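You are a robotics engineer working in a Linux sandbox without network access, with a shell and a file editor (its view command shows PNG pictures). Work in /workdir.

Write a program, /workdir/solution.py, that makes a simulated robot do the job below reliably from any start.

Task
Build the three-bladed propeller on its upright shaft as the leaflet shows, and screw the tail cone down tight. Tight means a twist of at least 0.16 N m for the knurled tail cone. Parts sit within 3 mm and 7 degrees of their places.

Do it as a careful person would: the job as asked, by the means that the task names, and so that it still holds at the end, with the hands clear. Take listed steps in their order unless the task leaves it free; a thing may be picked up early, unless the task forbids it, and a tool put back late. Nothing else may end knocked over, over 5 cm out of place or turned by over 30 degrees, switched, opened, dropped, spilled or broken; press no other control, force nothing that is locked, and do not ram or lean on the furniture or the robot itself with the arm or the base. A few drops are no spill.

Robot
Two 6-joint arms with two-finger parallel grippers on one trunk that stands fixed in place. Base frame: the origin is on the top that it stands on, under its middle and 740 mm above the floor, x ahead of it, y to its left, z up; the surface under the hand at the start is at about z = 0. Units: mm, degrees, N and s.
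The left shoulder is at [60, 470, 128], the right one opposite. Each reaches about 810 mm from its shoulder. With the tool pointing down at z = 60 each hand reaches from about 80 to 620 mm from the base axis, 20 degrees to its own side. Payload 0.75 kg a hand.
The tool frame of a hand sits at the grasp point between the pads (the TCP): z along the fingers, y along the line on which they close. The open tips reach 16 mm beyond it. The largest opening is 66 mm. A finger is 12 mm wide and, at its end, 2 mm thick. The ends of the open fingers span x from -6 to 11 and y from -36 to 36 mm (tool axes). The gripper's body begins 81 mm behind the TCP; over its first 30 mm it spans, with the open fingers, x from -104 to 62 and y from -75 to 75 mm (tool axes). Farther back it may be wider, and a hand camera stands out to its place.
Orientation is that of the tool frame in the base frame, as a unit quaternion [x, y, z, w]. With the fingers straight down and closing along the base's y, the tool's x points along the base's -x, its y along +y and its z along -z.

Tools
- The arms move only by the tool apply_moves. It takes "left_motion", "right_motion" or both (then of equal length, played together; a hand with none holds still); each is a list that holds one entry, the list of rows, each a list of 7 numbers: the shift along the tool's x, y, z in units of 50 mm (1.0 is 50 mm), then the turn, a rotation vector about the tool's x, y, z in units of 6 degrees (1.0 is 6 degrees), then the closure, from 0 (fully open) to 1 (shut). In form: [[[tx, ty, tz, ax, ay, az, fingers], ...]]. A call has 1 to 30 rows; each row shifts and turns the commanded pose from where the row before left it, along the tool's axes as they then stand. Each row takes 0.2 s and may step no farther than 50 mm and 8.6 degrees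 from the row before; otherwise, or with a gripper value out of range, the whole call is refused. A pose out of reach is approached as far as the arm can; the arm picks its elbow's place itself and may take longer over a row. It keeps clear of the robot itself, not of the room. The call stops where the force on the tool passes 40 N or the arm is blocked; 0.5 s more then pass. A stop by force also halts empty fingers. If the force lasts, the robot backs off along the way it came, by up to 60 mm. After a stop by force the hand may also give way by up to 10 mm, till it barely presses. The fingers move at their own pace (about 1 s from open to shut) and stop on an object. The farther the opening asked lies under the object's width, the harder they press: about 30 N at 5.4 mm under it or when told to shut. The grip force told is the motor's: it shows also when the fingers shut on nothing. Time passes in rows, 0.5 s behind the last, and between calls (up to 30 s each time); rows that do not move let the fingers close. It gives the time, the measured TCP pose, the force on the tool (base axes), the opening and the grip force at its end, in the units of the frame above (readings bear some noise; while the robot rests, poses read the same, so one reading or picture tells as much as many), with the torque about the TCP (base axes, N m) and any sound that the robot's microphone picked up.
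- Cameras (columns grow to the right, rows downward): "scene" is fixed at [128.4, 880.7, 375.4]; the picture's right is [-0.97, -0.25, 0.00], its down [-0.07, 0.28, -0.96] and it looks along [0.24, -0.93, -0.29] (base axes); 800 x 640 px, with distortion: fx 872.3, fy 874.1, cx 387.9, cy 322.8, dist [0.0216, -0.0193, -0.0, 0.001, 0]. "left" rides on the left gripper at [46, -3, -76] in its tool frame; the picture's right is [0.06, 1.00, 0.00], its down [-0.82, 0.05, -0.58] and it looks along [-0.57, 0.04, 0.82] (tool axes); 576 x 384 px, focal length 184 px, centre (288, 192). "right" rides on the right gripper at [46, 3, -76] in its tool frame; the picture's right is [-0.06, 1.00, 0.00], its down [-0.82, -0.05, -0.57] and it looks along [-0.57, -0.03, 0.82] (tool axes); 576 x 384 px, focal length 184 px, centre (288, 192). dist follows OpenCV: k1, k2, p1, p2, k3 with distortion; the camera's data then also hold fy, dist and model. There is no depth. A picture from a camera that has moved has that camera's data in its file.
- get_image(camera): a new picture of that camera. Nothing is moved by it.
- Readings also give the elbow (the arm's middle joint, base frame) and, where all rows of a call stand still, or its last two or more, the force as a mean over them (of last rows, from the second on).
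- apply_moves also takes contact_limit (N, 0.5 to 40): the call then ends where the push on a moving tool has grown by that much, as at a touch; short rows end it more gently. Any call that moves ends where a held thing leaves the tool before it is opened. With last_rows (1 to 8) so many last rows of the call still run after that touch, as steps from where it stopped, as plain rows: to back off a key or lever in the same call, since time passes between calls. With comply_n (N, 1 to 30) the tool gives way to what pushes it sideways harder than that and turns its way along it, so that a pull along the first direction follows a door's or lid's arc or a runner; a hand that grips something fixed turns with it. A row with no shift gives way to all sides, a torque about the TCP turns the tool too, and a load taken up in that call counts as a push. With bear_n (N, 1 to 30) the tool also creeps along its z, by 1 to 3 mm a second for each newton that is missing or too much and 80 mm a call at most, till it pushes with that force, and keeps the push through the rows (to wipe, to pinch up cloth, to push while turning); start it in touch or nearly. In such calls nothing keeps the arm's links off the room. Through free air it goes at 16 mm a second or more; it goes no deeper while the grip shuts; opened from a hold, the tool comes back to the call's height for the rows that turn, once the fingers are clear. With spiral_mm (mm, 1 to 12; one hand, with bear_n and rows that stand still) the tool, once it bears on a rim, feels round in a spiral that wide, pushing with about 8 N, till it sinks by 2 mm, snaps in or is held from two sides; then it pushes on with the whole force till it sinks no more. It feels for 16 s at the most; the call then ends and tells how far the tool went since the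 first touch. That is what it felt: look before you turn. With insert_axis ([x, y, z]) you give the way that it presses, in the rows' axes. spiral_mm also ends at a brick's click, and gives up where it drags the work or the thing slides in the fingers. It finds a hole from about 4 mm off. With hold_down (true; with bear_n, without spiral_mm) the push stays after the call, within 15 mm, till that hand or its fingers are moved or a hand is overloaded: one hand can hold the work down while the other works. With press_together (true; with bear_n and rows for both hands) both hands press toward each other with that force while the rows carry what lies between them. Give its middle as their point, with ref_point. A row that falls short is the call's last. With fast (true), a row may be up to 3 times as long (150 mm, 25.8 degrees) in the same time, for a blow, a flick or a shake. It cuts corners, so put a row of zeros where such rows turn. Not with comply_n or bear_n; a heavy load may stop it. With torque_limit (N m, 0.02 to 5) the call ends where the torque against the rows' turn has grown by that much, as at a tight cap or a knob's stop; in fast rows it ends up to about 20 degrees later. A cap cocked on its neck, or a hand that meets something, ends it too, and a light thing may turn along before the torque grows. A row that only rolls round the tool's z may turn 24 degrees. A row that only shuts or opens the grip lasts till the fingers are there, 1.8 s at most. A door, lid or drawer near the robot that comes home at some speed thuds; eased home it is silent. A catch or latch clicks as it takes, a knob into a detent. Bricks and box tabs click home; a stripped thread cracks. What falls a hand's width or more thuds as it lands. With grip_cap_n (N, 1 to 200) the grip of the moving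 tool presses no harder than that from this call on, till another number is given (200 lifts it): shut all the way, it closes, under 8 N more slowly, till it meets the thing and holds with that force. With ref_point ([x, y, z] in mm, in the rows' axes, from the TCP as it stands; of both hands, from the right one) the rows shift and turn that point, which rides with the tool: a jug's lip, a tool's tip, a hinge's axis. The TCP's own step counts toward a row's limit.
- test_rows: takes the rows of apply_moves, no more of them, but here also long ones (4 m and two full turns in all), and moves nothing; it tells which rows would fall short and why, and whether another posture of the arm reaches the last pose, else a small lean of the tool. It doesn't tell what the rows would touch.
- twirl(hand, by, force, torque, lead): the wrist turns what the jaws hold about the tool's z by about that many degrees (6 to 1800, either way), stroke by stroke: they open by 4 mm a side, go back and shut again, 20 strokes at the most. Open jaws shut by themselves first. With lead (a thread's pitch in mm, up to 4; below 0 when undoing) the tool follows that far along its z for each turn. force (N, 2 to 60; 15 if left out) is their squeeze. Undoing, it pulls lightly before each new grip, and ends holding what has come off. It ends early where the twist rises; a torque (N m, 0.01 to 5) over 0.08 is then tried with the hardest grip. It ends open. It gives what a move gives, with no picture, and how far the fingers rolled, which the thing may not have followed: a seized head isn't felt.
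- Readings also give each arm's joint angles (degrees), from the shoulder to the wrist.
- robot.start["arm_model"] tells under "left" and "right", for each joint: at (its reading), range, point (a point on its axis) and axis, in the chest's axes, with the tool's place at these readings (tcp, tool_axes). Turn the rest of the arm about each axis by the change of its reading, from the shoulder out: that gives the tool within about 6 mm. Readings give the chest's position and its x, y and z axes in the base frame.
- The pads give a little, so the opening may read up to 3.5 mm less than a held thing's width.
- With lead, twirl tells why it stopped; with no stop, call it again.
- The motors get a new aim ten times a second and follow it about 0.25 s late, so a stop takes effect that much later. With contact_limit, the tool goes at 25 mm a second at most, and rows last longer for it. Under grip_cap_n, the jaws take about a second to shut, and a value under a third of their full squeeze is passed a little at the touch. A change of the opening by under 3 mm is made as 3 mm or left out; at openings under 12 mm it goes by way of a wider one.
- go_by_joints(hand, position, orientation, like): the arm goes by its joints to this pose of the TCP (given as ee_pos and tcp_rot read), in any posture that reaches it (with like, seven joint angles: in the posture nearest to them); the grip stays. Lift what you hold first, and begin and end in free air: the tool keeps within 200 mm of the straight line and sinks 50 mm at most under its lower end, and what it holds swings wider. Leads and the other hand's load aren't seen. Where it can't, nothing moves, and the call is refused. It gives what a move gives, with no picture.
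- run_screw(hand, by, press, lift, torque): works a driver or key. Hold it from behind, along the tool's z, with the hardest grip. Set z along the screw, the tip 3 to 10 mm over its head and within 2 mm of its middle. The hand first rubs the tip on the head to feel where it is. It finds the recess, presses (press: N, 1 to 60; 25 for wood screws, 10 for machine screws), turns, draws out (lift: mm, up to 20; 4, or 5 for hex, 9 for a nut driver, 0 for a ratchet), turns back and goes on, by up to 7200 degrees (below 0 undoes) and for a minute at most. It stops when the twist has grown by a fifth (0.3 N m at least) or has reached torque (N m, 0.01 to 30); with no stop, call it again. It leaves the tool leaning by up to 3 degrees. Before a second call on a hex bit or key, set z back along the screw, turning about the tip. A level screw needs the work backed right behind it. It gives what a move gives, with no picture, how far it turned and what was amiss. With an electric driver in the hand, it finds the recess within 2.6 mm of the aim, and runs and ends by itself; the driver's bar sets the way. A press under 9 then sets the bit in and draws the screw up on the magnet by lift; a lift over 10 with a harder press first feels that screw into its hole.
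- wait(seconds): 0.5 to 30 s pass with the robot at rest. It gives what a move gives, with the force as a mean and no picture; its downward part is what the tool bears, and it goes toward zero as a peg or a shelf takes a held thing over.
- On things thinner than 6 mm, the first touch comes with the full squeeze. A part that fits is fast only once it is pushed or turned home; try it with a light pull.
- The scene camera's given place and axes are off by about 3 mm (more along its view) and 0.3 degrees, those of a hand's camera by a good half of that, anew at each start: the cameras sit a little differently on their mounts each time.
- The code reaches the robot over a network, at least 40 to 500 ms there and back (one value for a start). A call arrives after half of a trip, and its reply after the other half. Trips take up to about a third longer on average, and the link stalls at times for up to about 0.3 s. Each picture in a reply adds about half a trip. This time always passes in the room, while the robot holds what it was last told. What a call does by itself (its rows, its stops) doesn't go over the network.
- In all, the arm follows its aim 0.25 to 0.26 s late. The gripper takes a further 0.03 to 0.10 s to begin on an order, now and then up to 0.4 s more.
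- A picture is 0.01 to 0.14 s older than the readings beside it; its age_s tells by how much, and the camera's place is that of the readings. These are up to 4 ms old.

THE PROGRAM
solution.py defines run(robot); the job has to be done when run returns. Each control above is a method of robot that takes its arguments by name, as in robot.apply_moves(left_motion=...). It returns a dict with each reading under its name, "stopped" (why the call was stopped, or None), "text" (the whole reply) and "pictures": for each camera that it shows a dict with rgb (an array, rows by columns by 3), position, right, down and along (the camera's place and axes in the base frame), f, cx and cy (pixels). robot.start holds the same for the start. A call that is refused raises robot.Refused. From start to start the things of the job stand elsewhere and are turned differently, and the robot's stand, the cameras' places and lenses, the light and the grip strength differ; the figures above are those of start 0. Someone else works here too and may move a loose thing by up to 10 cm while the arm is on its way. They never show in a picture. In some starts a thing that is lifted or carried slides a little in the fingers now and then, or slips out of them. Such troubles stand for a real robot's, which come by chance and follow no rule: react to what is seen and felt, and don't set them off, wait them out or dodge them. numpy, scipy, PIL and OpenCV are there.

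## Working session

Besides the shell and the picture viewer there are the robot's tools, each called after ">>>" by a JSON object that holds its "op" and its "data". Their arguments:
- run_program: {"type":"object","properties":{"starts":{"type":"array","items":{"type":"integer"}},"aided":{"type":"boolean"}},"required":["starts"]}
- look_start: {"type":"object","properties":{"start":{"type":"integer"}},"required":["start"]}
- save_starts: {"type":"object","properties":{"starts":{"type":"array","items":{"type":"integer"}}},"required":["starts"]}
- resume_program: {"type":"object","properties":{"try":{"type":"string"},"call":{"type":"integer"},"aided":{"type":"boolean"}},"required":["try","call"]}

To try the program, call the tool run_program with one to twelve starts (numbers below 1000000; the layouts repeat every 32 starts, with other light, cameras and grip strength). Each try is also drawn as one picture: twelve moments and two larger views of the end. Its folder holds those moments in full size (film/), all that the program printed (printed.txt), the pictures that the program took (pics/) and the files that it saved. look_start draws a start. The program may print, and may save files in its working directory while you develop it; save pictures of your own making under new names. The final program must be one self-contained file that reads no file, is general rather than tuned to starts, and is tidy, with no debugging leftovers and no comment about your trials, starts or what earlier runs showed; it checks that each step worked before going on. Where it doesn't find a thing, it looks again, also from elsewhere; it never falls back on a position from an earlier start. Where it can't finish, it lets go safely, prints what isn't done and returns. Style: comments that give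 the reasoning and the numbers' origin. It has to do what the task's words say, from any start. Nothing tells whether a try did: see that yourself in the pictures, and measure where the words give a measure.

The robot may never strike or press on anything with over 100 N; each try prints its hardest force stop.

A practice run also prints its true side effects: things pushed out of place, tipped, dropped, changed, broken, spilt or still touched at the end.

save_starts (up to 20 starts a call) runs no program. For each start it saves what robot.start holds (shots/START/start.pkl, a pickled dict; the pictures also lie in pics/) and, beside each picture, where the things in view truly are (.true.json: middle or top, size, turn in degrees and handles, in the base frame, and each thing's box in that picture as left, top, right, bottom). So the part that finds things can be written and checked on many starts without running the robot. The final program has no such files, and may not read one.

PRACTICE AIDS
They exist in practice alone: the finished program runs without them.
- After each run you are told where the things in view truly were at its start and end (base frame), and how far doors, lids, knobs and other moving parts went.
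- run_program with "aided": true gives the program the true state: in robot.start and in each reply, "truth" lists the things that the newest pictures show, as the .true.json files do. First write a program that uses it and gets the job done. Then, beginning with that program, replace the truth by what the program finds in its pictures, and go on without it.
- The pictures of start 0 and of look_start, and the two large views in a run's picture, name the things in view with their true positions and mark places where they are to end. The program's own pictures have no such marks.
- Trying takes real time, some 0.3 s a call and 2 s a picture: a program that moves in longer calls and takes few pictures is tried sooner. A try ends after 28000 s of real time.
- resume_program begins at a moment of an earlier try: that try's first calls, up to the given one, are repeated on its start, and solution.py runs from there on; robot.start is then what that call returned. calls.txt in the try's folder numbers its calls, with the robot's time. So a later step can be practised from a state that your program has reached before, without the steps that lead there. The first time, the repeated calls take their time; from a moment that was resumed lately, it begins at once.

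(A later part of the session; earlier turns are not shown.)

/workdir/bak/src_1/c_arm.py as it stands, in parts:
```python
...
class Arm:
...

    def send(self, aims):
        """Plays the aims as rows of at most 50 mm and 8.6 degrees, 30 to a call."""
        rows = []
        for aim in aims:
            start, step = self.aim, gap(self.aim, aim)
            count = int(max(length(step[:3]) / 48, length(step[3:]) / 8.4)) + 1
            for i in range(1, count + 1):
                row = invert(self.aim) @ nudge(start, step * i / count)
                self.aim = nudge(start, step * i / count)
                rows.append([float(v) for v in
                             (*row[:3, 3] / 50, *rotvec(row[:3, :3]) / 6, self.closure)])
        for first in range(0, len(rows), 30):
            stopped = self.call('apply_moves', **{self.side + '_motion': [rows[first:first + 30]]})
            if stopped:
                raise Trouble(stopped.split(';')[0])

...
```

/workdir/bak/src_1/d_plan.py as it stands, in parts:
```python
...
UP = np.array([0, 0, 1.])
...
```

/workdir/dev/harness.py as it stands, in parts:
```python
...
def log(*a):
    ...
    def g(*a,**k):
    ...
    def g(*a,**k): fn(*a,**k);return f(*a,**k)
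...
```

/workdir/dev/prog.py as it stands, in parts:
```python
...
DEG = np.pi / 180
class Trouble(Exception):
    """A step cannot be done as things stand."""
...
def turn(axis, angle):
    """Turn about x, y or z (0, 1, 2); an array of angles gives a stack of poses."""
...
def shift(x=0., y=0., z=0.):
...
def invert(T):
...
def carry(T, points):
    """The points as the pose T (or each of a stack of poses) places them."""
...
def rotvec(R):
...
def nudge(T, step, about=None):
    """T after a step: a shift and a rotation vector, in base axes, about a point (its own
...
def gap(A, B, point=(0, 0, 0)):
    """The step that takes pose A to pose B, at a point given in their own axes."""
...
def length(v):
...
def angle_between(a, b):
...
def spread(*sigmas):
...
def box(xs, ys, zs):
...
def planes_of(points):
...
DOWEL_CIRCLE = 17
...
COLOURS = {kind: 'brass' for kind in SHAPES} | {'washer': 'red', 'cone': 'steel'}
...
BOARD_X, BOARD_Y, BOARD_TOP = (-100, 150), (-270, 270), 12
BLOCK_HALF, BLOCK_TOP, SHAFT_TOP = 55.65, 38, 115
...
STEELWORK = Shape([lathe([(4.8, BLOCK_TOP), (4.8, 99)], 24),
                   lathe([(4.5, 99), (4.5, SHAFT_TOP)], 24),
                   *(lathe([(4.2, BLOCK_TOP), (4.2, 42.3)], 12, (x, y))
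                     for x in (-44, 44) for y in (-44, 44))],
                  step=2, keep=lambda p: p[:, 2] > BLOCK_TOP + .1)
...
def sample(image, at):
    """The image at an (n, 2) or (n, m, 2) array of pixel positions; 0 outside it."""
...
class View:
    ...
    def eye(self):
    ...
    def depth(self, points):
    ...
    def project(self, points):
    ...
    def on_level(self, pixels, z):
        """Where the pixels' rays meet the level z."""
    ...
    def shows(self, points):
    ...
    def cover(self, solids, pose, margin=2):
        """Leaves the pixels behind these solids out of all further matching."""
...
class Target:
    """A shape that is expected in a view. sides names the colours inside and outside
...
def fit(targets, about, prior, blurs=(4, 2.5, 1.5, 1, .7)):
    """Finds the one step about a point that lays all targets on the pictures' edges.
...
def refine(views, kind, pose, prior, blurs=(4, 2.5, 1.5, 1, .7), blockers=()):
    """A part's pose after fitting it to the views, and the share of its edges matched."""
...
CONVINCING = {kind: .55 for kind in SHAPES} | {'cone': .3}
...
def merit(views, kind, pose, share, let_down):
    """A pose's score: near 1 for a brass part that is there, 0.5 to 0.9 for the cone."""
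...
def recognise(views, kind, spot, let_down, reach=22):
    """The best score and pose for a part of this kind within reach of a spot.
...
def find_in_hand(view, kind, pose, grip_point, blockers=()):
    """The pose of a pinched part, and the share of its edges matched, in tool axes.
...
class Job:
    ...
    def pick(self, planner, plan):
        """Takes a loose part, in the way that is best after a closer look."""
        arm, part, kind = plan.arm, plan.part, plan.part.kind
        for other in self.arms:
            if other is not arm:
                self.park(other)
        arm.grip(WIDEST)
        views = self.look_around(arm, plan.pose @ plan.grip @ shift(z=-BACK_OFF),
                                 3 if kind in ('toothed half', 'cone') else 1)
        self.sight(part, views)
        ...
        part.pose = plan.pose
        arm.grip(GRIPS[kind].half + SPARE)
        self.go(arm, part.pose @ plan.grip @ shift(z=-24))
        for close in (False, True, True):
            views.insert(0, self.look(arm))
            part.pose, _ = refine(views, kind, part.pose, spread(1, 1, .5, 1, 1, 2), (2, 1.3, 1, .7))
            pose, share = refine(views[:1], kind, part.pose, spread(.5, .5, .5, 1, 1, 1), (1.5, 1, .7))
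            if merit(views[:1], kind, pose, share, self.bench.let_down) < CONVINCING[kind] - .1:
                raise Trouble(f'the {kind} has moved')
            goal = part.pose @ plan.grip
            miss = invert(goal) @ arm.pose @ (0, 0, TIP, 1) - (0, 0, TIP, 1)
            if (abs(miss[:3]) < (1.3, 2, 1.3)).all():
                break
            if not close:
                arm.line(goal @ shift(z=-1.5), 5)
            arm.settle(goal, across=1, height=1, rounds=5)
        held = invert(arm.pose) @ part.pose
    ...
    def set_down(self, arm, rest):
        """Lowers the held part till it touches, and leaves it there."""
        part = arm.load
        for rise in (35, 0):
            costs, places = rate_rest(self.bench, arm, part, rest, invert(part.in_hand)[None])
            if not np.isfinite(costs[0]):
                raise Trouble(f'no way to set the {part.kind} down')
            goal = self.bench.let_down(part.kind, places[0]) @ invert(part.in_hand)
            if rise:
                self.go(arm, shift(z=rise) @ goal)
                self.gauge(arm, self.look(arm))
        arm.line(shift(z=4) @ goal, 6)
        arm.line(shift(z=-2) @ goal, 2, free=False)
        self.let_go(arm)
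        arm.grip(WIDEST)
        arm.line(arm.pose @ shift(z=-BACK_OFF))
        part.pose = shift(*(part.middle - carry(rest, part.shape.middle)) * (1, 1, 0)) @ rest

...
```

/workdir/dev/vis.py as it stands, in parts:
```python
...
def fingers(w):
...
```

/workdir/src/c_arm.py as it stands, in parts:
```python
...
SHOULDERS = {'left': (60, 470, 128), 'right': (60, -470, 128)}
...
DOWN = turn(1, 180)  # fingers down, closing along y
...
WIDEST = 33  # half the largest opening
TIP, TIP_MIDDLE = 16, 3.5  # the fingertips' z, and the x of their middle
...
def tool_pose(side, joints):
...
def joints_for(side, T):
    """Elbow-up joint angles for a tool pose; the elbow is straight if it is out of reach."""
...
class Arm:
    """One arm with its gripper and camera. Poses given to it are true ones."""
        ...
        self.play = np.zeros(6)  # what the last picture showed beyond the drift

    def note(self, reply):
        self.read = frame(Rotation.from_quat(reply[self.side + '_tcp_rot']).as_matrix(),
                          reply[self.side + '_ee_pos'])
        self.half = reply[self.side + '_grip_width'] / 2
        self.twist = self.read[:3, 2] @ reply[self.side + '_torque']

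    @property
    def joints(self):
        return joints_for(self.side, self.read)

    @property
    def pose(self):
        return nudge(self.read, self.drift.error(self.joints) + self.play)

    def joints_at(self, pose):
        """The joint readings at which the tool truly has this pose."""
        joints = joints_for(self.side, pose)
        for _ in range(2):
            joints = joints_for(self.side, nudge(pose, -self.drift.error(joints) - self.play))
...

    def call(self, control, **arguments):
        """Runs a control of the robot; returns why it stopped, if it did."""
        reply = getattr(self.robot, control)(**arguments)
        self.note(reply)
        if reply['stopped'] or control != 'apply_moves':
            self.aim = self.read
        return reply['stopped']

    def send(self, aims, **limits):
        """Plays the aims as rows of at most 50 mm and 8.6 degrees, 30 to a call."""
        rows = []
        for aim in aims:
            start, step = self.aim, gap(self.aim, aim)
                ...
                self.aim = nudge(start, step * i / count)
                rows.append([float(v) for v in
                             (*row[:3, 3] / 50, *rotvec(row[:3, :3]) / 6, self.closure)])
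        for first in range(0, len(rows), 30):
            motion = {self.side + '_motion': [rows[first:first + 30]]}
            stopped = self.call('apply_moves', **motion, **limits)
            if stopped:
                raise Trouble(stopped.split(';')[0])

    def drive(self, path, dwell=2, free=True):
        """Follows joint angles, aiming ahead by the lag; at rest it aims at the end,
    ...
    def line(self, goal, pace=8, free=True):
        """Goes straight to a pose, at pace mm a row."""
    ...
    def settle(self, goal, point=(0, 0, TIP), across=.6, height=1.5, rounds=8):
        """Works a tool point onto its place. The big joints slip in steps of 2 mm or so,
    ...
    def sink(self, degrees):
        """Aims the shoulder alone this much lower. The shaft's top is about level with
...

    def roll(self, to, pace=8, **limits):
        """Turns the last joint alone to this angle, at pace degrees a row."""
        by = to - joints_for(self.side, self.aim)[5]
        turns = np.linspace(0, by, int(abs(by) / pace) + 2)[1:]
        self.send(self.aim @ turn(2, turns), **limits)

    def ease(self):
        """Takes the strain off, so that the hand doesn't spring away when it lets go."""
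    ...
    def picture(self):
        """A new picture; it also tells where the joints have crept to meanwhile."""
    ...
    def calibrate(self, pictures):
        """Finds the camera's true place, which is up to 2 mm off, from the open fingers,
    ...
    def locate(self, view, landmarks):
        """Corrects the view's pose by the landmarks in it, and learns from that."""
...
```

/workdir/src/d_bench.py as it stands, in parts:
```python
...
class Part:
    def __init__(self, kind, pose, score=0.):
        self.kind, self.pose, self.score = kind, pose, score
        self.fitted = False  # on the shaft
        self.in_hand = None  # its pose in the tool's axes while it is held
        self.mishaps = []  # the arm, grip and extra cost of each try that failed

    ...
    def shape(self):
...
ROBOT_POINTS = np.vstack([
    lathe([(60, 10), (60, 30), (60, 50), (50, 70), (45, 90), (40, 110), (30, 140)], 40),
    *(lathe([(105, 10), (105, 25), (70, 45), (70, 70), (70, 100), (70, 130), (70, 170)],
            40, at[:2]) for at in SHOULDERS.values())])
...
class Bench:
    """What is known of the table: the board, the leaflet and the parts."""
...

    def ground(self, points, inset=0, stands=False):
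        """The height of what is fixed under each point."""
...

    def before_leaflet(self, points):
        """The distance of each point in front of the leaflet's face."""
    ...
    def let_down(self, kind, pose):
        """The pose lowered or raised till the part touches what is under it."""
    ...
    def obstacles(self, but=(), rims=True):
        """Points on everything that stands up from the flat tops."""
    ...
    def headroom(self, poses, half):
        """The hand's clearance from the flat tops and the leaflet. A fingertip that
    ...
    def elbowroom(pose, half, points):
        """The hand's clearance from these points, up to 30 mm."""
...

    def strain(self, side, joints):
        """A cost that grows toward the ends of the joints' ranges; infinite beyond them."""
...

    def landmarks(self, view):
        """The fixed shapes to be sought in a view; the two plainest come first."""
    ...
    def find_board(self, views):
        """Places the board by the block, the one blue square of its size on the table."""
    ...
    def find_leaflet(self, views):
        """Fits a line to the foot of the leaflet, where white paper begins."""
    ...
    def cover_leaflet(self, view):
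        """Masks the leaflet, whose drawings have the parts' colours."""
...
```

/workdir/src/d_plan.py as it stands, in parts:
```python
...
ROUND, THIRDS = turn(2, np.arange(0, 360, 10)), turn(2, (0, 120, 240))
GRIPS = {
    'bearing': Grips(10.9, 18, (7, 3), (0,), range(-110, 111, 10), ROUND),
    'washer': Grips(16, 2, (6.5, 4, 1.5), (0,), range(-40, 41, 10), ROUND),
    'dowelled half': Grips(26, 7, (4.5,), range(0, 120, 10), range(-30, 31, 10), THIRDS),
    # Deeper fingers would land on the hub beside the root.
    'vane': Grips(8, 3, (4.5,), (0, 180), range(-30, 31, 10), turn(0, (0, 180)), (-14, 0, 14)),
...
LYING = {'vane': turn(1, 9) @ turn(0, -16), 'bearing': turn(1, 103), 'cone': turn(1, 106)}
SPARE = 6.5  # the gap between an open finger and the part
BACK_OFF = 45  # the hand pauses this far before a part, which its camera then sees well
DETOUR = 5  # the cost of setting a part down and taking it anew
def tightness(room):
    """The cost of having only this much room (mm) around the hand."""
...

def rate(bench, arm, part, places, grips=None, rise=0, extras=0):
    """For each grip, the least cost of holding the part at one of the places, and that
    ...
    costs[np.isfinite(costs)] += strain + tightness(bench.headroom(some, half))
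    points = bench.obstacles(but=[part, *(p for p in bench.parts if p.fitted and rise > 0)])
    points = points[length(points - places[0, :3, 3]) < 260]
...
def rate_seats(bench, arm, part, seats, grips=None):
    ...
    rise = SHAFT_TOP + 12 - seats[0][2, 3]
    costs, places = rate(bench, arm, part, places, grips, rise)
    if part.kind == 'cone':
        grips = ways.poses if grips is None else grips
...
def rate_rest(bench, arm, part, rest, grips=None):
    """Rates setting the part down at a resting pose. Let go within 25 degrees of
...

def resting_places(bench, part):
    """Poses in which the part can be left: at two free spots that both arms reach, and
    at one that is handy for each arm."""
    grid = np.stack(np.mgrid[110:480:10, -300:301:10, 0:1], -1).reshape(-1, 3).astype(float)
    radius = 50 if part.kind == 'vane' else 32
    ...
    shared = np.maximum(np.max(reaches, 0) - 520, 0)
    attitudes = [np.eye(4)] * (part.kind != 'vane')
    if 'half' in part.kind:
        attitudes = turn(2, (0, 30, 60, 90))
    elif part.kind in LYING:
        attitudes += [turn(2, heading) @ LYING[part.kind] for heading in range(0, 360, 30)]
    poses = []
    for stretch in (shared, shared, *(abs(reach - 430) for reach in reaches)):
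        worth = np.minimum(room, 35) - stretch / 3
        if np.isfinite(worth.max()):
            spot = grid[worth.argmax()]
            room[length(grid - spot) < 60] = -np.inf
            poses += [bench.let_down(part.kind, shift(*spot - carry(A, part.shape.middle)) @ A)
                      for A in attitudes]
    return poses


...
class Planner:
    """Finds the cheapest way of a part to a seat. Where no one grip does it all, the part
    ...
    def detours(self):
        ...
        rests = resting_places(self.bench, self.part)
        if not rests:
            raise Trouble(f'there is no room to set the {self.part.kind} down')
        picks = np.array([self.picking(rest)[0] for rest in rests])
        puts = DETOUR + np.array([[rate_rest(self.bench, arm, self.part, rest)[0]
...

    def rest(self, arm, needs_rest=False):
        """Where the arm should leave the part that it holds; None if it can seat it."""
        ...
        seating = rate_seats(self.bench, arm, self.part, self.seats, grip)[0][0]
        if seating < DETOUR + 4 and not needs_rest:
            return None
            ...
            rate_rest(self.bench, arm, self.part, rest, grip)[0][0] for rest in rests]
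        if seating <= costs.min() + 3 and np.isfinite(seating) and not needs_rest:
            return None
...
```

```bash
cd /workdir && cat dev/harness.py dev/exp.py dev/vs.py dev/dbg.py dev/t_stock.py dev/t_plan.py; cat dev/resume.txt; ls runs | tail -30; df -h /workdir | tail -1
```

```text
import sys,os,json,pickle,time,traceback,glob
from rec import *
import prog,dbg
from dbg import *
R=None;J=None;PICS=[]
def log(*a):
    R.t=R.last.get('time_s',getattr(R,'tt',0) if 'tt' in R.__dict__ else 0);R.tt=R.t
    print(f"[{R.base+R.n} {R.t:.0f}s]",*a)
def checkpoint(j,tag=''):
    r=j.robot;j.robot=None
    for a in j.arms:a.robot=None
    pickle.dump(j,open(f'ck_{R.base+R.n}.pkl','wb'));j.robot=r
    for a in j.arms:a.robot=r
    log('CHECKPOINT',R.base+R.n,tag)
def shot(view,label,items=None,centre=None,h=70,z=3):
    j=J;arm=view.arm;tool=view.pose@invert(arm.mount)
    if items is None:
        items=[(s,j.bench.board,(255,0,255)) for s in (BOARD,BLOCK,STEELWORK,STANDS)]+[(p.shape,p.pose if p.in_hand is None else tool@p.in_hand,(0,255,255)) for p in j.bench.parts if p.in_hand is None or p is arm.load]
    c=carry(tool,(3,0,24)) if centre is None else centre
    os.makedirs('v',exist_ok=True)
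    cv2.imwrite(f'v/{view.n:04d}_{label}.png',lab(draw(view,items,z,(c,h)),f'{view.n} {label}')[...,::-1])
def wrap(cls,name,after):
    f=getattr(cls,name)
    def g(*a,**k):
        r=f(*a,**k);after(r,*a,**k);return r
    setattr(cls,name,g)
def aview(v,arm,p): v.arm=arm;v.n=R.base+R.n
wrap(Arm,'view',aview)
def alook(v,j,arm):
    if not v.located or abs(arm.play).max()>.4: log('look',arm.side,v.located,'play',arm.play)
    shot(v,'look')
wrap(Job,'look',alook)
wrap(Job,'sight',lambda r,j,p,vs:(log('sight',p.kind,f'{p.score:.2f}',desc(p.pose)),[shot(v,'sight',centre=p.middle,h=50,z=4) for v in vs]))
wrap(Job,'gauge',lambda r,j,arm,v,*a:(log('gauge',f'{arm.load.score:.2f}',arm.load.in_hand[:3,3].round(1),rotvec((arm.load.in_hand@invert(getattr(arm.load,'first',arm.load.in_hand)))[:3,:3]).round(1)),shot(v,'gauge'),arm.load.__dict__.setdefault('first',arm.load.in_hand)))
wrap(Job,'let_go',lambda r,j,*a:[p.__dict__.pop('first',0) for p in j.bench.parts])
wrap(Job,'above',lambda r,j,arm,seat:log('above',gap(seat,arm.pose@arm.load.in_hand,(0,0,MOUTHS.get(arm.load.kind,0))).round(1)))
wrap(Job,'check_stack',lambda vs,j,arm:([log('stack',p.kind,f'{p.score:.2f}',desc(invert(j.bench.board)@p.pose)) for p in j.bench.parts if p.fitted],[shot(v,'stack',centre=j.bench.board[:3,3]+(0,0,80),h=70) for v in vs]))
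def before(cls,name,fn):
    f=getattr(cls,name)
    def g(*a,**k): fn(*a,**k);return f(*a,**k)
    setattr(cls,name,g)
def pdesc(p):
    T=p.pose@p.grip;return f"{p.part.kind} {p.arm.side} cost {p.cost:.1f} at {p.pose[:3,3].round()} lean {angle_between(T[:3,2],-UP):.0f} grip {angle_between(p.grip[:3,2],-UP):.0f}"
before(Job,'set_down',lambda j,a,r:log('set_down',desc(r)))
before(Job,'pick',lambda j,_,p:log('=== PLAN',pdesc(p)))
wrap(Job,'pick',lambda p,j,*_:log('picked',pdesc(p)))
before(Job,'advance',lambda j,k:checkpoint(j,k))
before(Job,'mount',lambda j,a:checkpoint(j,'mount'))
wrap(Arm,'settle',lambda r,arm,goal,point=(0,0,16),*a,**k:r or log('settle',r,gap(arm.pose,goal,point).round(1)))
wrap(Arm,'grip',lambda r,arm,half:half==0 and log('grip',arm.side,half,'->',arm.half,R.last[arm.side+'_grasp_force']))
wrap(Job,'travel',lambda r,j,arm,q,*a,**k:(r or abs(arm.joints-q).max()>2.5) and log('travel',arm.side,r,arm.joints-q))
def run(robot):
    global R,J
    R=Rec(robot);R.base=0;out=sys.stdout;sys.stdout=open('log.txt','w',buffering=1);t=time.time()
    import exp
    try:
        if 'scene' not in robot.start.get('pictures',{}):
            run_,n=open('/workdir/dev/resume.txt').read().split();R.base=int(n)
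            J=pickle.load(open(f'/workdir/runs/{run_}/ck_{n}.pkl','rb'));J.robot=R
            for p in J.bench.parts:p.__dict__.setdefault('mishaps',[])
            for a in J.arms:a.robot=R;a.__dict__.setdefault('trim',np.zeros(6))
            for a in J.arms:
                if a.side+'_ee_pos' in robot.start: assert length(a.read[:3,3]-robot.start[a.side+'_ee_pos'])<8,('DIVERGED',a.read[:3,3],robot.start[a.side+'_ee_pos'])
        else: J=Job(R)
        exp.main(J,R)
    except Exception: traceback.print_exc(file=sys.stdout);traceback.print_exc(limit=-2,file=out)
    log('wall',time.time()-t,'robot',R.wall)
from harness import *
def main(j,R):
    def st(arm,tag): log(tag,'roll',arm.joints[5].round(1),'aim',joints_for(arm.side,arm.aim)[5].round(1),'twist',round(arm.twist,3),'F',R.last[arm.side+'_wrist_force'],'z',arm.pose[2,3].round(1),R.last['stopped'],R.last['text'].split('time_s')[0][:200],[(k,v) for k,v in R.last.items() if 'sound' in k or 'heard' in k])
    def mount(self,arm):
        part=arm.load;seat=j.choose_seat(arm);entry=SHAFT_TOP-seat[2,3]
        self.go(arm, shift(z=SHAFT_TOP + 20 - seat[2, 3]) @ seat @ invert(part.in_hand))
        self.gauge(arm, self.look(arm));seat = self.choose_seat(arm)
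        arm.line(shift(z=entry + 8) @ seat @ invert(part.in_hand), 5)
        self.line_up(arm, seat, entry + 5.5)
        for _ in range(6):
            arm.sink(.5);h=self.above(arm,seat)
            if h<10: break
        arm.sink(.4);st(arm,'sunk');j.seat=seat
        checkpoint(j,'sunk');h=8.7
        for i in range(9):
            tight=False
            try:
                for to in (-50,50,150):
                    if to>arm.joints[5]: arm.roll(to,8 if h>2.5 else 4,torque_limit=.15);st(arm,'turn')
            except Trouble as e: st(arm,'STOP');tight=True
            log('pose',gap(seat@invert(part.in_hand),arm.pose))
            arm.ease();arm.grip(21);arm.roll(-150)
            v=j.look(arm)
            T,s=refine([v],'cone',shift(z=h-.5)@seat,spread(.3,.3,3,.5,.5,.1));h=gap(seat,T)[2]
            log('cone',round(s,2),gap(seat,T)[:3],'hand',arm.pose[:3,3]-T[:3,3],angle_between(arm.pose[:3,2],-UP))
            shot(v,'cone',[(part.shape,T,(0,255,255))])
            if tight and h<1: break
            goal=shift(z=h)@seat@turn(2,np.arctan2(*(invert(seat)@arm.pose@DOWN)[1::-1,0])/DEG)@DOWN@shift(0,0,-17.5)
            arm.settle(goal);arm.grip(0)
            if h>7: arm.sink(.8)
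            st(arm,'gripped')
        checkpoint(j)
        raise Trouble('stop')
    Job.mount=mount
    for _ in range(2): j.advance('cone')
import sys,glob,cv2
from sheet import sheet
run=sys.argv[1];a,b=(int(sys.argv[2]),int(sys.argv[3])) if len(sys.argv)>3 else (0,9999)
pat=sys.argv[4] if len(sys.argv)>4 else ''
F=[f for f in sorted(glob.glob(f'/workdir/runs/{run}/v/*{pat}*.png')) if a<=int(f.split('/')[-1][:4])<=b]
if not pat: F=[f for f in F if not('look' in f and any(g!=f and g.split('/')[-1][:4]==f.split('/')[-1][:4] and 'gauge' in g for g in F))]
print(len(F));sheet([cv2.imread(f)[...,::-1] for f in F[:16]],4,'/workdir/pics/v.png')
import json,glob,os,cv2,numpy as np
from sheet import sheet,lab
import prog
from prog import *
np.set_printoptions(precision=2,suppress=True,linewidth=170)
NAMES={'flanged stern bearing':'bearing','red thrust washer':'washer','dowelled hub half':'dowelled half','propeller vane':'vane','toothed hub half':'toothed half','knurled tail cone':'cone'}
def truth(start):
    T={}
    for f in glob.glob(f'/workdir/shots/{start%32}/pics/*.true.json'):
        for t in json.load(open(f))['things']: T[(t['name'],tuple(t['centre']))]=t
    return list(T.values())
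def draw(view,items,z=2,crop=None):
    im=cv2.resize(np.uint8(np.clip(view.raw*1.0,0,255)),None,fx=z,fy=z,interpolation=cv2.INTER_CUBIC)
    for shape,pose,col in items:
        idx=shape.edges(carry(invert(pose),view.eye),False)
        P=carry(pose,shape.point[idx]);P=P[view.depth(P)>10]
        for u,v in np.int32(((view.project(P)+.5)*z)): 
            if 0<=u<im.shape[1] and 0<=v<im.shape[0]: im[v,u]=col
    if crop is not None:
        c,h=crop;u,v=(view.project(c)+.5)*z
        im=cv2.getRectSubPix(im,(int(2*h*z),)*2,(float(u),float(v)))
    return im
def scene(bench):
    return [(s,bench.board,(255,0,255)) for s in (BOARD,BLOCK,STEELWORK,STANDS)]+[(p.shape,p.pose,(0,255,255)) for p in bench.parts]
def desc(T):
    R=T[:3,:3]
    return f"{T[:3,3].round(1)} tilt {angle_between(R[:,2],np.array([0,0,1.])):.1f} xhead {np.arctan2(R[1,0],R[0,0])/DEG:.1f} zhead {np.arctan2(R[1,2],R[0,2])/DEG:.0f}"
def heavy(d):
    v=View(dict(rgb=cv2.imdecode(d['png'],1),f=d['f'],cx=d['c'][0],cy=d['c'][1]),d['pose'],d['gain'])
    v.free=np.unpackbits(d['free'])[:330*576].reshape(330,576);v.side=d['side'];return v
def data(run):
    import pickle
    return pickle.load(open(f'/workdir/runs/{run}/data.pkl','rb'))
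def views_at(run,ck,calls,base):
    """located views of a run's pictures, with the state of checkpoint ck"""
    import pickle,rec
    j=pickle.load(open(f'/workdir/runs/{run}/ck_{ck}.pkl','rb'));L=rec.load(run);V=[]
    for n in calls:
        name,k,r=L[n-base];side=k['camera'];arm=[a for a in j.arms if a.side==side][0]
        arm.half=[x[2][side+'_grip_width'] for x in L[:n-base] if side+'_grip_width' in x[2]][-1]/2
        v=arm.view(rec.unpack(r)['pictures'][side]);arm.locate(v,j.bench.landmarks(v));j.bench.cover_leaflet(v);v.arm=arm;V.append(v)
    return j,V
import sys,time,pickle
from dbg import *
for a in sys.argv[1:]:
    if '=' in a: exec('prog.'+a)
def get(s):
    if s<12:
        b,arms,V=pickle.load(open(f'/tmp/sv{s}.pkl','rb'))
    else:
        D=data(glob.glob(f'/workdir/runs/01[45]_start{s}')[0].split('/')[-1]);b=D['bench'];V=[heavy(d) for d in D['survey']]
    return b,V
def one(start):
    b,V=get(start);j=Job.__new__(Job);j.bench=b;b.parts=[];t=time.time()
    guesses=j.take_stock(V)
    T=truth(start);bl=[x for x in T if 'block' in x['name']]
    out=f"{start} t={time.time()-t:.0f} "
    off=b.board[:3,3]-np.r_[bl[0]['centre'][:2],0]
    fake=[g for g in guesses if all(length(g.middle-np.array(x['centre'])-off)>25 for x in T if x['name'] in NAMES)]
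    out+=' '.join(f"{p.kind[:2]}{p.score:.2f}" for p in b.parts)+"  fakes "+' '.join(f"{g.kind[:4]}:{g.score:.2f}@{g.middle.round()}" for g in sorted(fake,key=lambda g:-g.score)[:2])
    for x in T:
        if x['name'] in NAMES:
            k=NAMES[x['name']];c=np.array(x['centre'])+off
            G=sorted([g for g in guesses if length(g.middle-c)<25],key=lambda g:-g.score)
            P=[p for p in b.parts if p.kind==k and length(p.middle-c)<25]
            ti=P and angle_between(P[0].pose[:3,2],UP)
            ok=P and length(P[0].middle-c)<3 and (k in('vane','washer') or abs(ti-x['tilt'])<15)
            if not ok or (len([g for g in G if g.kind!=k]) and P[0].score-[g for g in G if g.kind!=k][0].score<.1): out+=f"\n   {'ok ' if ok else 'BAD'} {k:14s} {x['centre']} tilt {x['tilt']} "+(f"{(P[0].middle-c).round(1)} {ti:.0f} " if P else 'MISSING ')+' '.join(f"{g.kind[:4]}:{g.score:.2f}" for g in G[:4])
    pickle.dump(b,open(f'/tmp/bench{start}.pkl','wb'))
    return out
if __name__=='__main__':
    from multiprocessing import Pool
    cv2.setNumThreads(1)
    with Pool(2) as p:
        for o in p.imap(one,[int(a) for a in sys.argv[1:] if a.isdigit()] or range(24)): print(o,flush=True)
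from dbg import *
import pickle,time,sys
Z={'bearing':38,'washer':66,'dowelled half':70,'toothed half':82,'cone':102}
kinds=[a for a in sys.argv[1:] if not a[0].isdigit()]
def one(st):
    b=pickle.load(open(f'/tmp/bench{st}.pkl','rb'));arms=[Arm.__new__(Arm) for _ in range(2)];out=f'{st}: '
    for a,s in zip(arms,SHOULDERS): a.side=s;a.drift=Drift(s);a.play=np.zeros(6)
    if st<12: arms=pickle.load(open(f'/tmp/sv{st}.pkl','rb'))[1]
    else: arms=pickle.load(open(f'/tmp/arms{st}.pkl','rb'))
    hub=b.board@shift(z=70)@turn(2,-90);free=[hub@turn(2,s)@shift(17,0,14.8) for s in (0,120,240)];t=time.time()
    for kind in ('bearing','washer','dowelled half','vane','vane','vane','toothed half','cone'):
        seats=free if kind=='vane' else [hub@shift(z=Z[kind]-70)]
        if kinds and kind[:4] not in kinds:
            p=[p for p in b.parts if p.kind==kind and not p.fitted][0];p.fitted=True;p.pose=seats[0]
            if kind=='vane': free=free[1:]
            continue
        out+=f' | {kind[:4]}'
        for it in range(4):
            pl=min((make_plan(b,arms,p,seats) for p in b.parts if p.kind==kind and not p.fitted),key=lambda p:p.cost)
            T=pl.pose@pl.grip;out+=f" {pl.arm.side[0]}{pl.cost:.1f}/{angle_between(T[:3,2],-UP):.0f}"
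            if kinds: out+=f"/g{angle_between(pl.grip[:3,2],-UP):.0f} [{desc(pl.pose)} leaf {b.before_leaflet(pl.part.middle):.0f}]" if it==0 else ''
            if not np.isfinite(pl.cost): pl.part.fitted=True;break
            if pl.rest is None:
                c,places=rate_seats(b,pl.arm,pl.part,seats,pl.grip[None]);pl.part.pose=places[0];pl.part.fitted=True
                free=[s for s in free if length(s[:3,3]-places[0][:3,3])>5 or kind!='vane'];break
            pl.part.pose=pl.rest;out+='>'
    return out+f' {time.time()-t:.0f}s'
if __name__=='__main__':
    from multiprocessing import Pool
    with Pool(2) as p:
        for o in p.imap(one,[int(a) for a in sys.argv[1:] if a.isdigit()] or range(24)): print(o,flush=True)
016_start3 419
009_start6
009_start7
009_start8
009_start9
010_start0
010_start7
011_start0
012_start0
012_start10
012_start3
013_start3
014_start12
014_start13
014_start14
014_start15
014_start16
014_start17
014_start18
014_start19
014_start20
014_start21
014_start22
014_start23
015_start3
016_start3
017_start3
018_start3
019_start3
020_start3
021_start3
/dev/vda        252G  4.9G   77G   7% /
```

```bash
cd /workdir && ls runs/021_start3 runs/021_start3/film | head -40; cat dev/rec.py; tail -30 runs/021_start3/log.txt | cut -c1-200; nproc; free -m
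```

```text
runs/021_start3:
calls.txt
ck_419.pkl
ck_446.pkl
ck_563.pkl
film
film.png
log.txt
pics
printed.txt
rec.pkl
solution.py
v

runs/021_start3/film:
00_707s.png
01_745s.png
02_745s.png
03_786s.png
04_830s.png
05_830s.png
06_873s.png
07_873s.png
08_922s.png
09_973s.png
10_973s.png
11_1008s.png
import pickle,cv2,numpy as np,time
def pack(r):
    r=dict(r)
    if 'pictures' in r: r['pictures']={k:{**p,'rgb':cv2.imencode('.png',p['rgb'])[1]} for k,p in r['pictures'].items()}
    return r
def unpack(r):
    r=dict(r)
    if 'pictures' in r: r['pictures']={k:{**p,'rgb':cv2.imdecode(p['rgb'],1)} for k,p in r['pictures'].items()}
    return r
class Rec:
    def __init__(s,robot):
        s.robot=robot;s.start=robot.start;s.Refused=robot.Refused;s.f=open('rec.pkl','wb');s.n=0;s.last=robot.start;s.wall=0;pickle.dump(('start',{},pack(robot.start)),s.f)
    def __getattr__(s,name):
        def call(**kw):
            t=time.time();r=getattr(s.robot,name)(**kw);s.wall+=time.time()-t;s.n+=1;s.last=r;pickle.dump((name,kw,pack(r)),s.f);s.f.flush();return r
        return call
def load(run):
    f=open(f'/workdir/runs/{run}/rec.pkl','rb');L=[]
    while True:
        try: L.append(pickle.load(f))
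        except EOFError: return L
class End(BaseException): pass
class Replay:
    """feeds recorded replies; moves are matched loosely, pictures in order"""
    class Refused(Exception): pass
    def __init__(s,run,n=0): s.L=load(run);s.start=unpack(s.L[0][2]);s.n=n;s.last=s.start;s.wall=0
    def __getattr__(s,name):
        def call(**kw):
            if s.n+1>=len(s.L): raise End()
            if name=='get_image':
                while s.L[s.n+1][0]!=name:
                    s.n+=1
                    if s.n+1>=len(s.L): raise End()
            elif s.L[s.n+1][0]=='get_image':
                return [r for k,_,r in s.L[:s.n+1] if k!='get_image'][-1]
            s.n+=1;s.last=unpack(s.L[s.n][2]);return s.last
        return call
[547 983s] STOP roll 75.1 aim 75.1 twist 0.33 F [-2.8, 6.2, -2.0] z 121.0 stopped in row 4 (left hand): the torque grew by the amount asked; the commanded pose is now the measured one  []
[547 983s] pose [ -0.39  -2.15  -0.07   1.42   0.49 -68.51]
[551 983s] look left True play [-0.54  0.36  0.08 -0.01 -0.06 -0.03]
[551 983s] cone 0.64 [ 0.06 -0.13  2.06] hand [ 0.2   0.47 16.4 ] 1.3733266771253656
[557 1002s] grip left 0 -> 15.25 32.8
[557 1002s] gripped roll -151.9 aim -150.4 twist -0.02 F [-8.2, 13.7, -3.4] z 121.2 None  []
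[558 1003s] STOP roll -150.3 aim -150.3 twist 0.259 F [-1.8, 3.6, 0.1] z 121.2 stopped in row 3 (left hand): the torque grew by the amount asked; the commanded pose is now the measured one  []
[558 1003s] pose [ -1.01   0.14   0.13   2.66   0.55 156.9 ]
[562 1003s] look left True play [-0.43  0.23  0.43 -0.04 -0.07  0.  ]
[562 1003s] cone 0.57 [ 0.14 -0.15  1.98] hand [ 0.24 -0.32 17.44] 0.9743325177553686
[563 1008s] grip left 0 -> 15.25 33.0
[563 1008s] gripped roll -151.2 aim -150.0 twist 0.027 F [-1.3, 1.7, -1.0] z 121.3 None  []
[563 1008s] CHECKPOINT 563 
Traceback (most recent call last):
  File "/workdir/dev/harness.py", line 65, in run
    exp.main(J,R)
    ~~~~~~~~^^^^^
  File "/workdir/dev/exp.py", line 35, in main
    for _ in range(2): j.advance('cone')
                       ~~~~~~~~~^^^^^^^^
  File "/workdir/dev/harness.py", line 40, in g
    def g(*a,**k): fn(*a,**k);return f(*a,**k)
                                     ~^^^^^^^^
  File "/workdir/dev/prog.py", line 1622, in advance
    self.mount(plan.arm)
    ~~~~~~~~~~^^^^^^^^^^
  File "/workdir/dev/exp.py", line 33, in mount
    raise Trouble('stop')
prog.Trouble: stop
[563 1008s] wall 651.3160979747772 robot 648.3673021793365
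2
               total        used        free      shared  buff/cache   available
Mem:            3984         287        3778          13          86        3697
Swap:              0           0           0
```

View /workdir/start0/pics/000_scene.png

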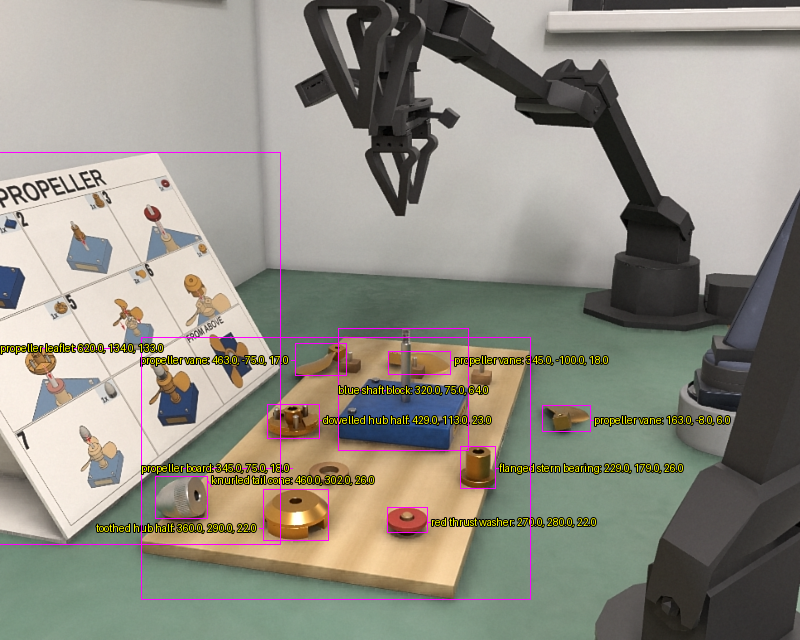

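```bash
cd /workdir && mkdir -p bak/c4 && cp src/*.py dev/harness.py bak/c4/ && python3 - <<'E'
import re
def sub(path, old, new, cnt=1):
    s=open(path).read()
    assert old in s,(path,old)
    open(path,'w').write(s.replace(old,new,cnt))

# ---- arm
sub('src/c_arm.py','''    def call(self, control, **arguments):
        """Runs a control of the robot; returns why it stopped, if it did."""
        reply = getattr(self.robot, control)(**arguments)
        self.note(reply)
        if reply['stopped'] or control != 'apply_moves':
            self.aim = self.read
        return reply['stopped']
''','''    def play_rows(self, rows, **limits):
        """Plays shifts and turns in tool axes; returns why the call stopped, if it did."""
        rows = [[float(v) for v in (*row[:3] / 50, *row[3:] / 6, self.closure)] for row in rows]
        try:
            reply = self.robot.apply_moves(**{self.side + '_motion': [rows]}, **limits)
        except self.robot.Refused as refusal:
            self.aim = self.read
            raise Trouble(str(refusal)) from refusal
        self.note(reply)
        if reply['stopped']:
            self.aim = self.read
        return reply['stopped']
''')
sub('src/c_arm.py','''    def send(self, aims, **limits):''','''    def send(self, aims):''')
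sub('src/c_arm.py','''                rows.append([float(v) for v in
                             (*row[:3, 3] / 50, *rotvec(row[:3, :3]) / 6, self.closure)])
        for first in range(0, len(rows), 30):
            motion = {self.side + '_motion': [rows[first:first + 30]]}
            stopped = self.call('apply_moves', **motion, **limits)
            if stopped:''','''                rows.append(gap(np.eye(4), row))
        for first in range(0, len(rows), 30):
            stopped = self.play_rows(rows[first:first + 30])
            if stopped:''')
sub('src/c_arm.py','''    def roll(self, to, pace=8, **limits):
        """Turns the last joint alone to this angle, at pace degrees a row."""
        by = to - joints_for(self.side, self.aim)[5]
        turns = np.linspace(0, by, int(abs(by) / pace) + 2)[1:]
        self.send(self.aim @ turn(2, turns), **limits)
''','''    def feel_for_hole(self):
        """Presses straight down and lets the robot's own spiral search for the bore."""
        self.play_rows(np.zeros((3, 6)), bear_n=5, spiral_mm=5,
                       insert_axis=(-self.pose[2, :3]).tolist())
        self.aim = self.read

    def roll(self, to, pace=23, **limits):
        """Turns the last joint alone toward this angle, at pace degrees a row, in one call.
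        Returns whether it was stopped."""
        by = np.clip(to - joints_for(self.side, self.aim)[5], -30 * pace, 30 * pace)
        count = min(int(abs(by) / pace) + 1, 30)
        self.aim = self.aim @ turn(2, by)
        return bool(self.play_rows(np.tile((0, 0, 0, 0, 0, by / count), (count, 1)), **limits))
''')

# ---- bench
sub('src/d_bench.py','''        self.fitted = False  # on the shaft
''','''        self.fitted = False  # on the shaft or a dowel
        self.home = False  # seen to sit there as it should
''')
sub('src/d_bench.py','''    def ground(self, points''','''    @property
    def stack(self):
        return [part for part in self.parts if part.fitted]

    def ground(self, points''')

# ---- plan
sub('src/d_plan.py','''def resting_places(bench, part):
    """Poses in which the part can be left: at two free spots that both arms reach, and
    at one that is handy for each arm."""
''','''def free_spots(bench, part):
    """Two free spots that both arms reach, and one that is handy for each arm. Near the
    block they are best, as the camera finds its landmarks there."""
''')
sub('src/d_plan.py','''    attitudes = [np.eye(4)] * (part.kind != 'vane')
    if 'half' in part.kind:
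        attitudes = turn(2, (0, 30, 60, 90))
    elif part.kind in LYING:
        attitudes += [turn(2, heading) @ LYING[part.kind] for heading in range(0, 360, 30)]
    poses = []
    for stretch in (shared, shared, *(abs(reach - 430) for reach in reaches)):
        worth = np.minimum(room, 35) - stretch / 3
        if np.isfinite(worth.max()):
            spot = grid[worth.argmax()]
            room[length(grid - spot) < 60] = -np.inf
            poses += [bench.let_down(part.kind, shift(*spot - carry(A, part.shape.middle)) @ A)
                      for A in attitudes]
    return poses
''','''    remote = np.maximum(length(grid - bench.board[:3, 3]) - 140, 0)
    spots = []
    for stretch in (shared, shared, *(abs(reach - 430) for reach in reaches)):
        worth = np.minimum(room, 35) - stretch / 3 - remote / 4
        if np.isfinite(worth.max()):
            spots.append(grid[worth.argmax()])
            room[length(grid - spots[-1]) < 60] = -np.inf
    if not spots:
        raise Trouble(f'there is no room to set the {part.kind} down')
    return spots


def resting_places(bench, part, attitudes=None):
    """Poses in which the part can be left; by default those in which it lies still."""
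    if attitudes is None:
        attitudes = [np.eye(4)] * (part.kind != 'vane')
        if 'half' in part.kind:
            attitudes = turn(2, (0, 30, 60, 90))
        elif part.kind in LYING:
            attitudes += [turn(2, heading) @ LYING[part.kind] for heading in range(0, 360, 30)]
    return [bench.let_down(part.kind, shift(*spot - carry(A, part.shape.middle)) @ A)
            for spot in free_spots(bench, part) for A in attitudes]
''')
sub('src/d_plan.py','''        if not rests:
            raise Trouble(f'there is no room to set the {self.part.kind} down')
''','')
sub('src/d_plan.py','''    def rest(self, arm, needs_rest=False):''','''    def rest(self, arm):''')
sub('src/d_plan.py','''        if seating < DETOUR + 4 and not needs_rest:''','''        if seating < DETOUR + 4:''')
sub('src/d_plan.py',''' and np.isfinite(seating) and not needs_rest:''',''' and np.isfinite(seating):''')
sub('src/d_plan.py','''but=[part, *(p for p in bench.parts if p.fitted and rise > 0)])''','''but=[part, *(bench.stack if seated else ())])''')
sub('src/d_plan.py','''grips=None, rise=0, extras=0):''','''grips=None, rise=0, extras=0, seated=False):''')
sub('src/d_plan.py','''    costs, places = rate(bench, arm, part, places, grips, rise)
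''','''    costs, places = rate(bench, arm, part, places, grips, rise, seated=True)
''')
E
cat > src/e_job.py <<'E'
# ------------------------------------------------------------------- moving and seeing

# Tool places (x, distance from the middle line, pitch) from which the camera covers the
# table in three strips; it sees little more than 30 degrees fore and aft.
SURVEY = np.array([(420, 270, -10), (420, 80, -10), (330, 70, 0), (250, 60, 20),
                   (290, 220, 28), (360, 270, 5)])
# Added to those in turn while a part stays missing, to look behind things and farther out.
OTHER_SURVEYS = ((0, 0, 0), (20, 70, 8), (-40, 25, 5), (30, 160, 0))
SURVEY_HEIGHT = 200
PARKED = (444, 402, 230)
STOCK = {'bearing': 1, 'washer': 1, 'dowelled half': 1, 'vane': 3, 'toothed half': 1,
         'cone': 1}  # in the leaflet's order


class Scout:
    """Moves the hands about the table and keeps track of what lies on it."""

    def __init__(self, robot):
        self.bench = Bench()
        self.arms = [Arm(robot, side) for side in SHOULDERS]
        self.disproved = []  # kinds and places at which a close look found nothing

    def travel(self, arm, joints):
        """Goes to these joint angles by the lowest arc that keeps clear of everything."""
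        points = self.bench.obstacles()
        start, load, best = arm.joints, arm.load, None
        if load is not None:
            bounds = box(*zip(load.shape.hull.min(0), load.shape.hull.max(0)))
            load_planes = planes_of(carry(load.in_hand, bounds))
        for lift, fold in ((0, 0), (4, 0), (8, 0), (12, 3), (18, 6), (24, 12), (32, 20)):
            t = np.linspace(0, 1, 21)[:, None]
            arc = np.minimum(1, 5 * np.minimum(t, 1 - t)) * (0, -lift, fold, 0, 0, 0)
            path = start + t * (joints - start) + arc
            poses = nudge(tool_pose(arm.side, path), arm.drift.error(path))
            room = self.bench.room(poses, arm.half, points)
            if load is not None:
                corners = carry(poses @ load.in_hand, load.shape.hull)
                room = np.minimum.reduce([
                    room, (corners[..., 2] - self.bench.ground(corners)).min(1),
                    self.bench.before_leaflet(corners).min(1),
                    [(carry(invert(T), points) @ load_planes[:, :3].T
                      + load_planes[:, 3]).max(1).min() for T in poses]])
            # The arm sags and lags by over a centimetre on its way, less near the ends.
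            away = np.minimum(*(length(poses[:, :3, 3] - poses[end, :3, 3]) for end in (0, -1)))
            spare = (room - np.minimum(20, min(room[0], room[-1], 10) - 1 + away / 4)).min()
            if best is None or spare > best[0]:
                best = spare, path, poses
            if spare >= 0:
                break
        _, path, poses = best
        steps = np.array([gap(a, b) for a, b in zip(poses, poses[1:])])
        rows = np.r_[0, np.maximum(length(steps[:, :3]) / 30, length(steps[:, 3:]) / 7).cumsum()]
        at = np.linspace(0, rows[-1], int(rows[-1]) + 2)[1:]
        arm.play = np.zeros(6)
        arm.drive(np.array([np.interp(at, rows, q) for q in path.T]).T)

    def go(self, arm, pose):
        self.travel(arm, arm.joints_at(pose))

    def park(self, arm):
        x, y, z = PARKED
        place = shift(x, y * np.sign(SHOULDERS[arm.side][1]), z)
        if length(arm.read[:3, 3] - place[:3, 3]) > 30:
            self.travel(arm, joints_for(arm.side, place @ DOWN))

    def make_way(self, arm):
        """Only one hand is over the table at a time."""
        for other in self.arms:
            if other is not arm:
                self.park(other)

    def sweep(self, arm, take, offset=(0, 0, 0)):
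        """Takes pictures of the arm's half of the table."""
        pictures = []
        self.make_way(arm)
        arm.grip(WIDEST)
        for x, y, pitch in SURVEY + offset:
            place = shift(x, y * np.sign(SHOULDERS[arm.side][1]), SURVEY_HEIGHT)
            self.travel(arm, joints_for(arm.side, place @ DOWN @ turn(1, pitch)))
            pictures.append(take(arm))
        return pictures

    def first_survey(self):
        """Calibrates both cameras and finds the board, the leaflet and the parts."""
        pictures = {arm: self.sweep(arm, Arm.picture) for arm in self.arms}
        for arm in self.arms:
            arm.calibrate(pictures[arm])
        self.bench.find_board([arm.view(p) for arm in self.arms for p in pictures[arm]])
        views = []
        for arm in self.arms:
            self.balance(arm, pictures[arm])
            own = [arm.view(p) for p in pictures[arm]]
            # The views nearest the block go first, while the drift is still unknown.
            for view in sorted(own, key=lambda v: length(v.eye - self.bench.board[:3, 3])):
                arm.locate(view, self.bench.landmarks(view))
            views += own
        self.bench.find_leaflet(views)
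        for view in views:
            self.bench.cover_leaflet(view)
        self.take_stock(views)

    def balance(self, arm, pictures):
        """Sets the camera's colour balance by the board's wood."""
        grid = np.stack(np.mgrid[-80:130:6, -250:250:6, BOARD_TOP:BOARD_TOP + 1], -1)
        points = carry(self.bench.board, grid.reshape(-1, 3))
        wood = []
        for view in map(arm.view, pictures):
            pixels = sample(view.raw, view.project(points))[view.shows(points)]
            wood.append(pixels[pixels.max(1) < 250] + 1.)
        wood = np.concatenate(wood)
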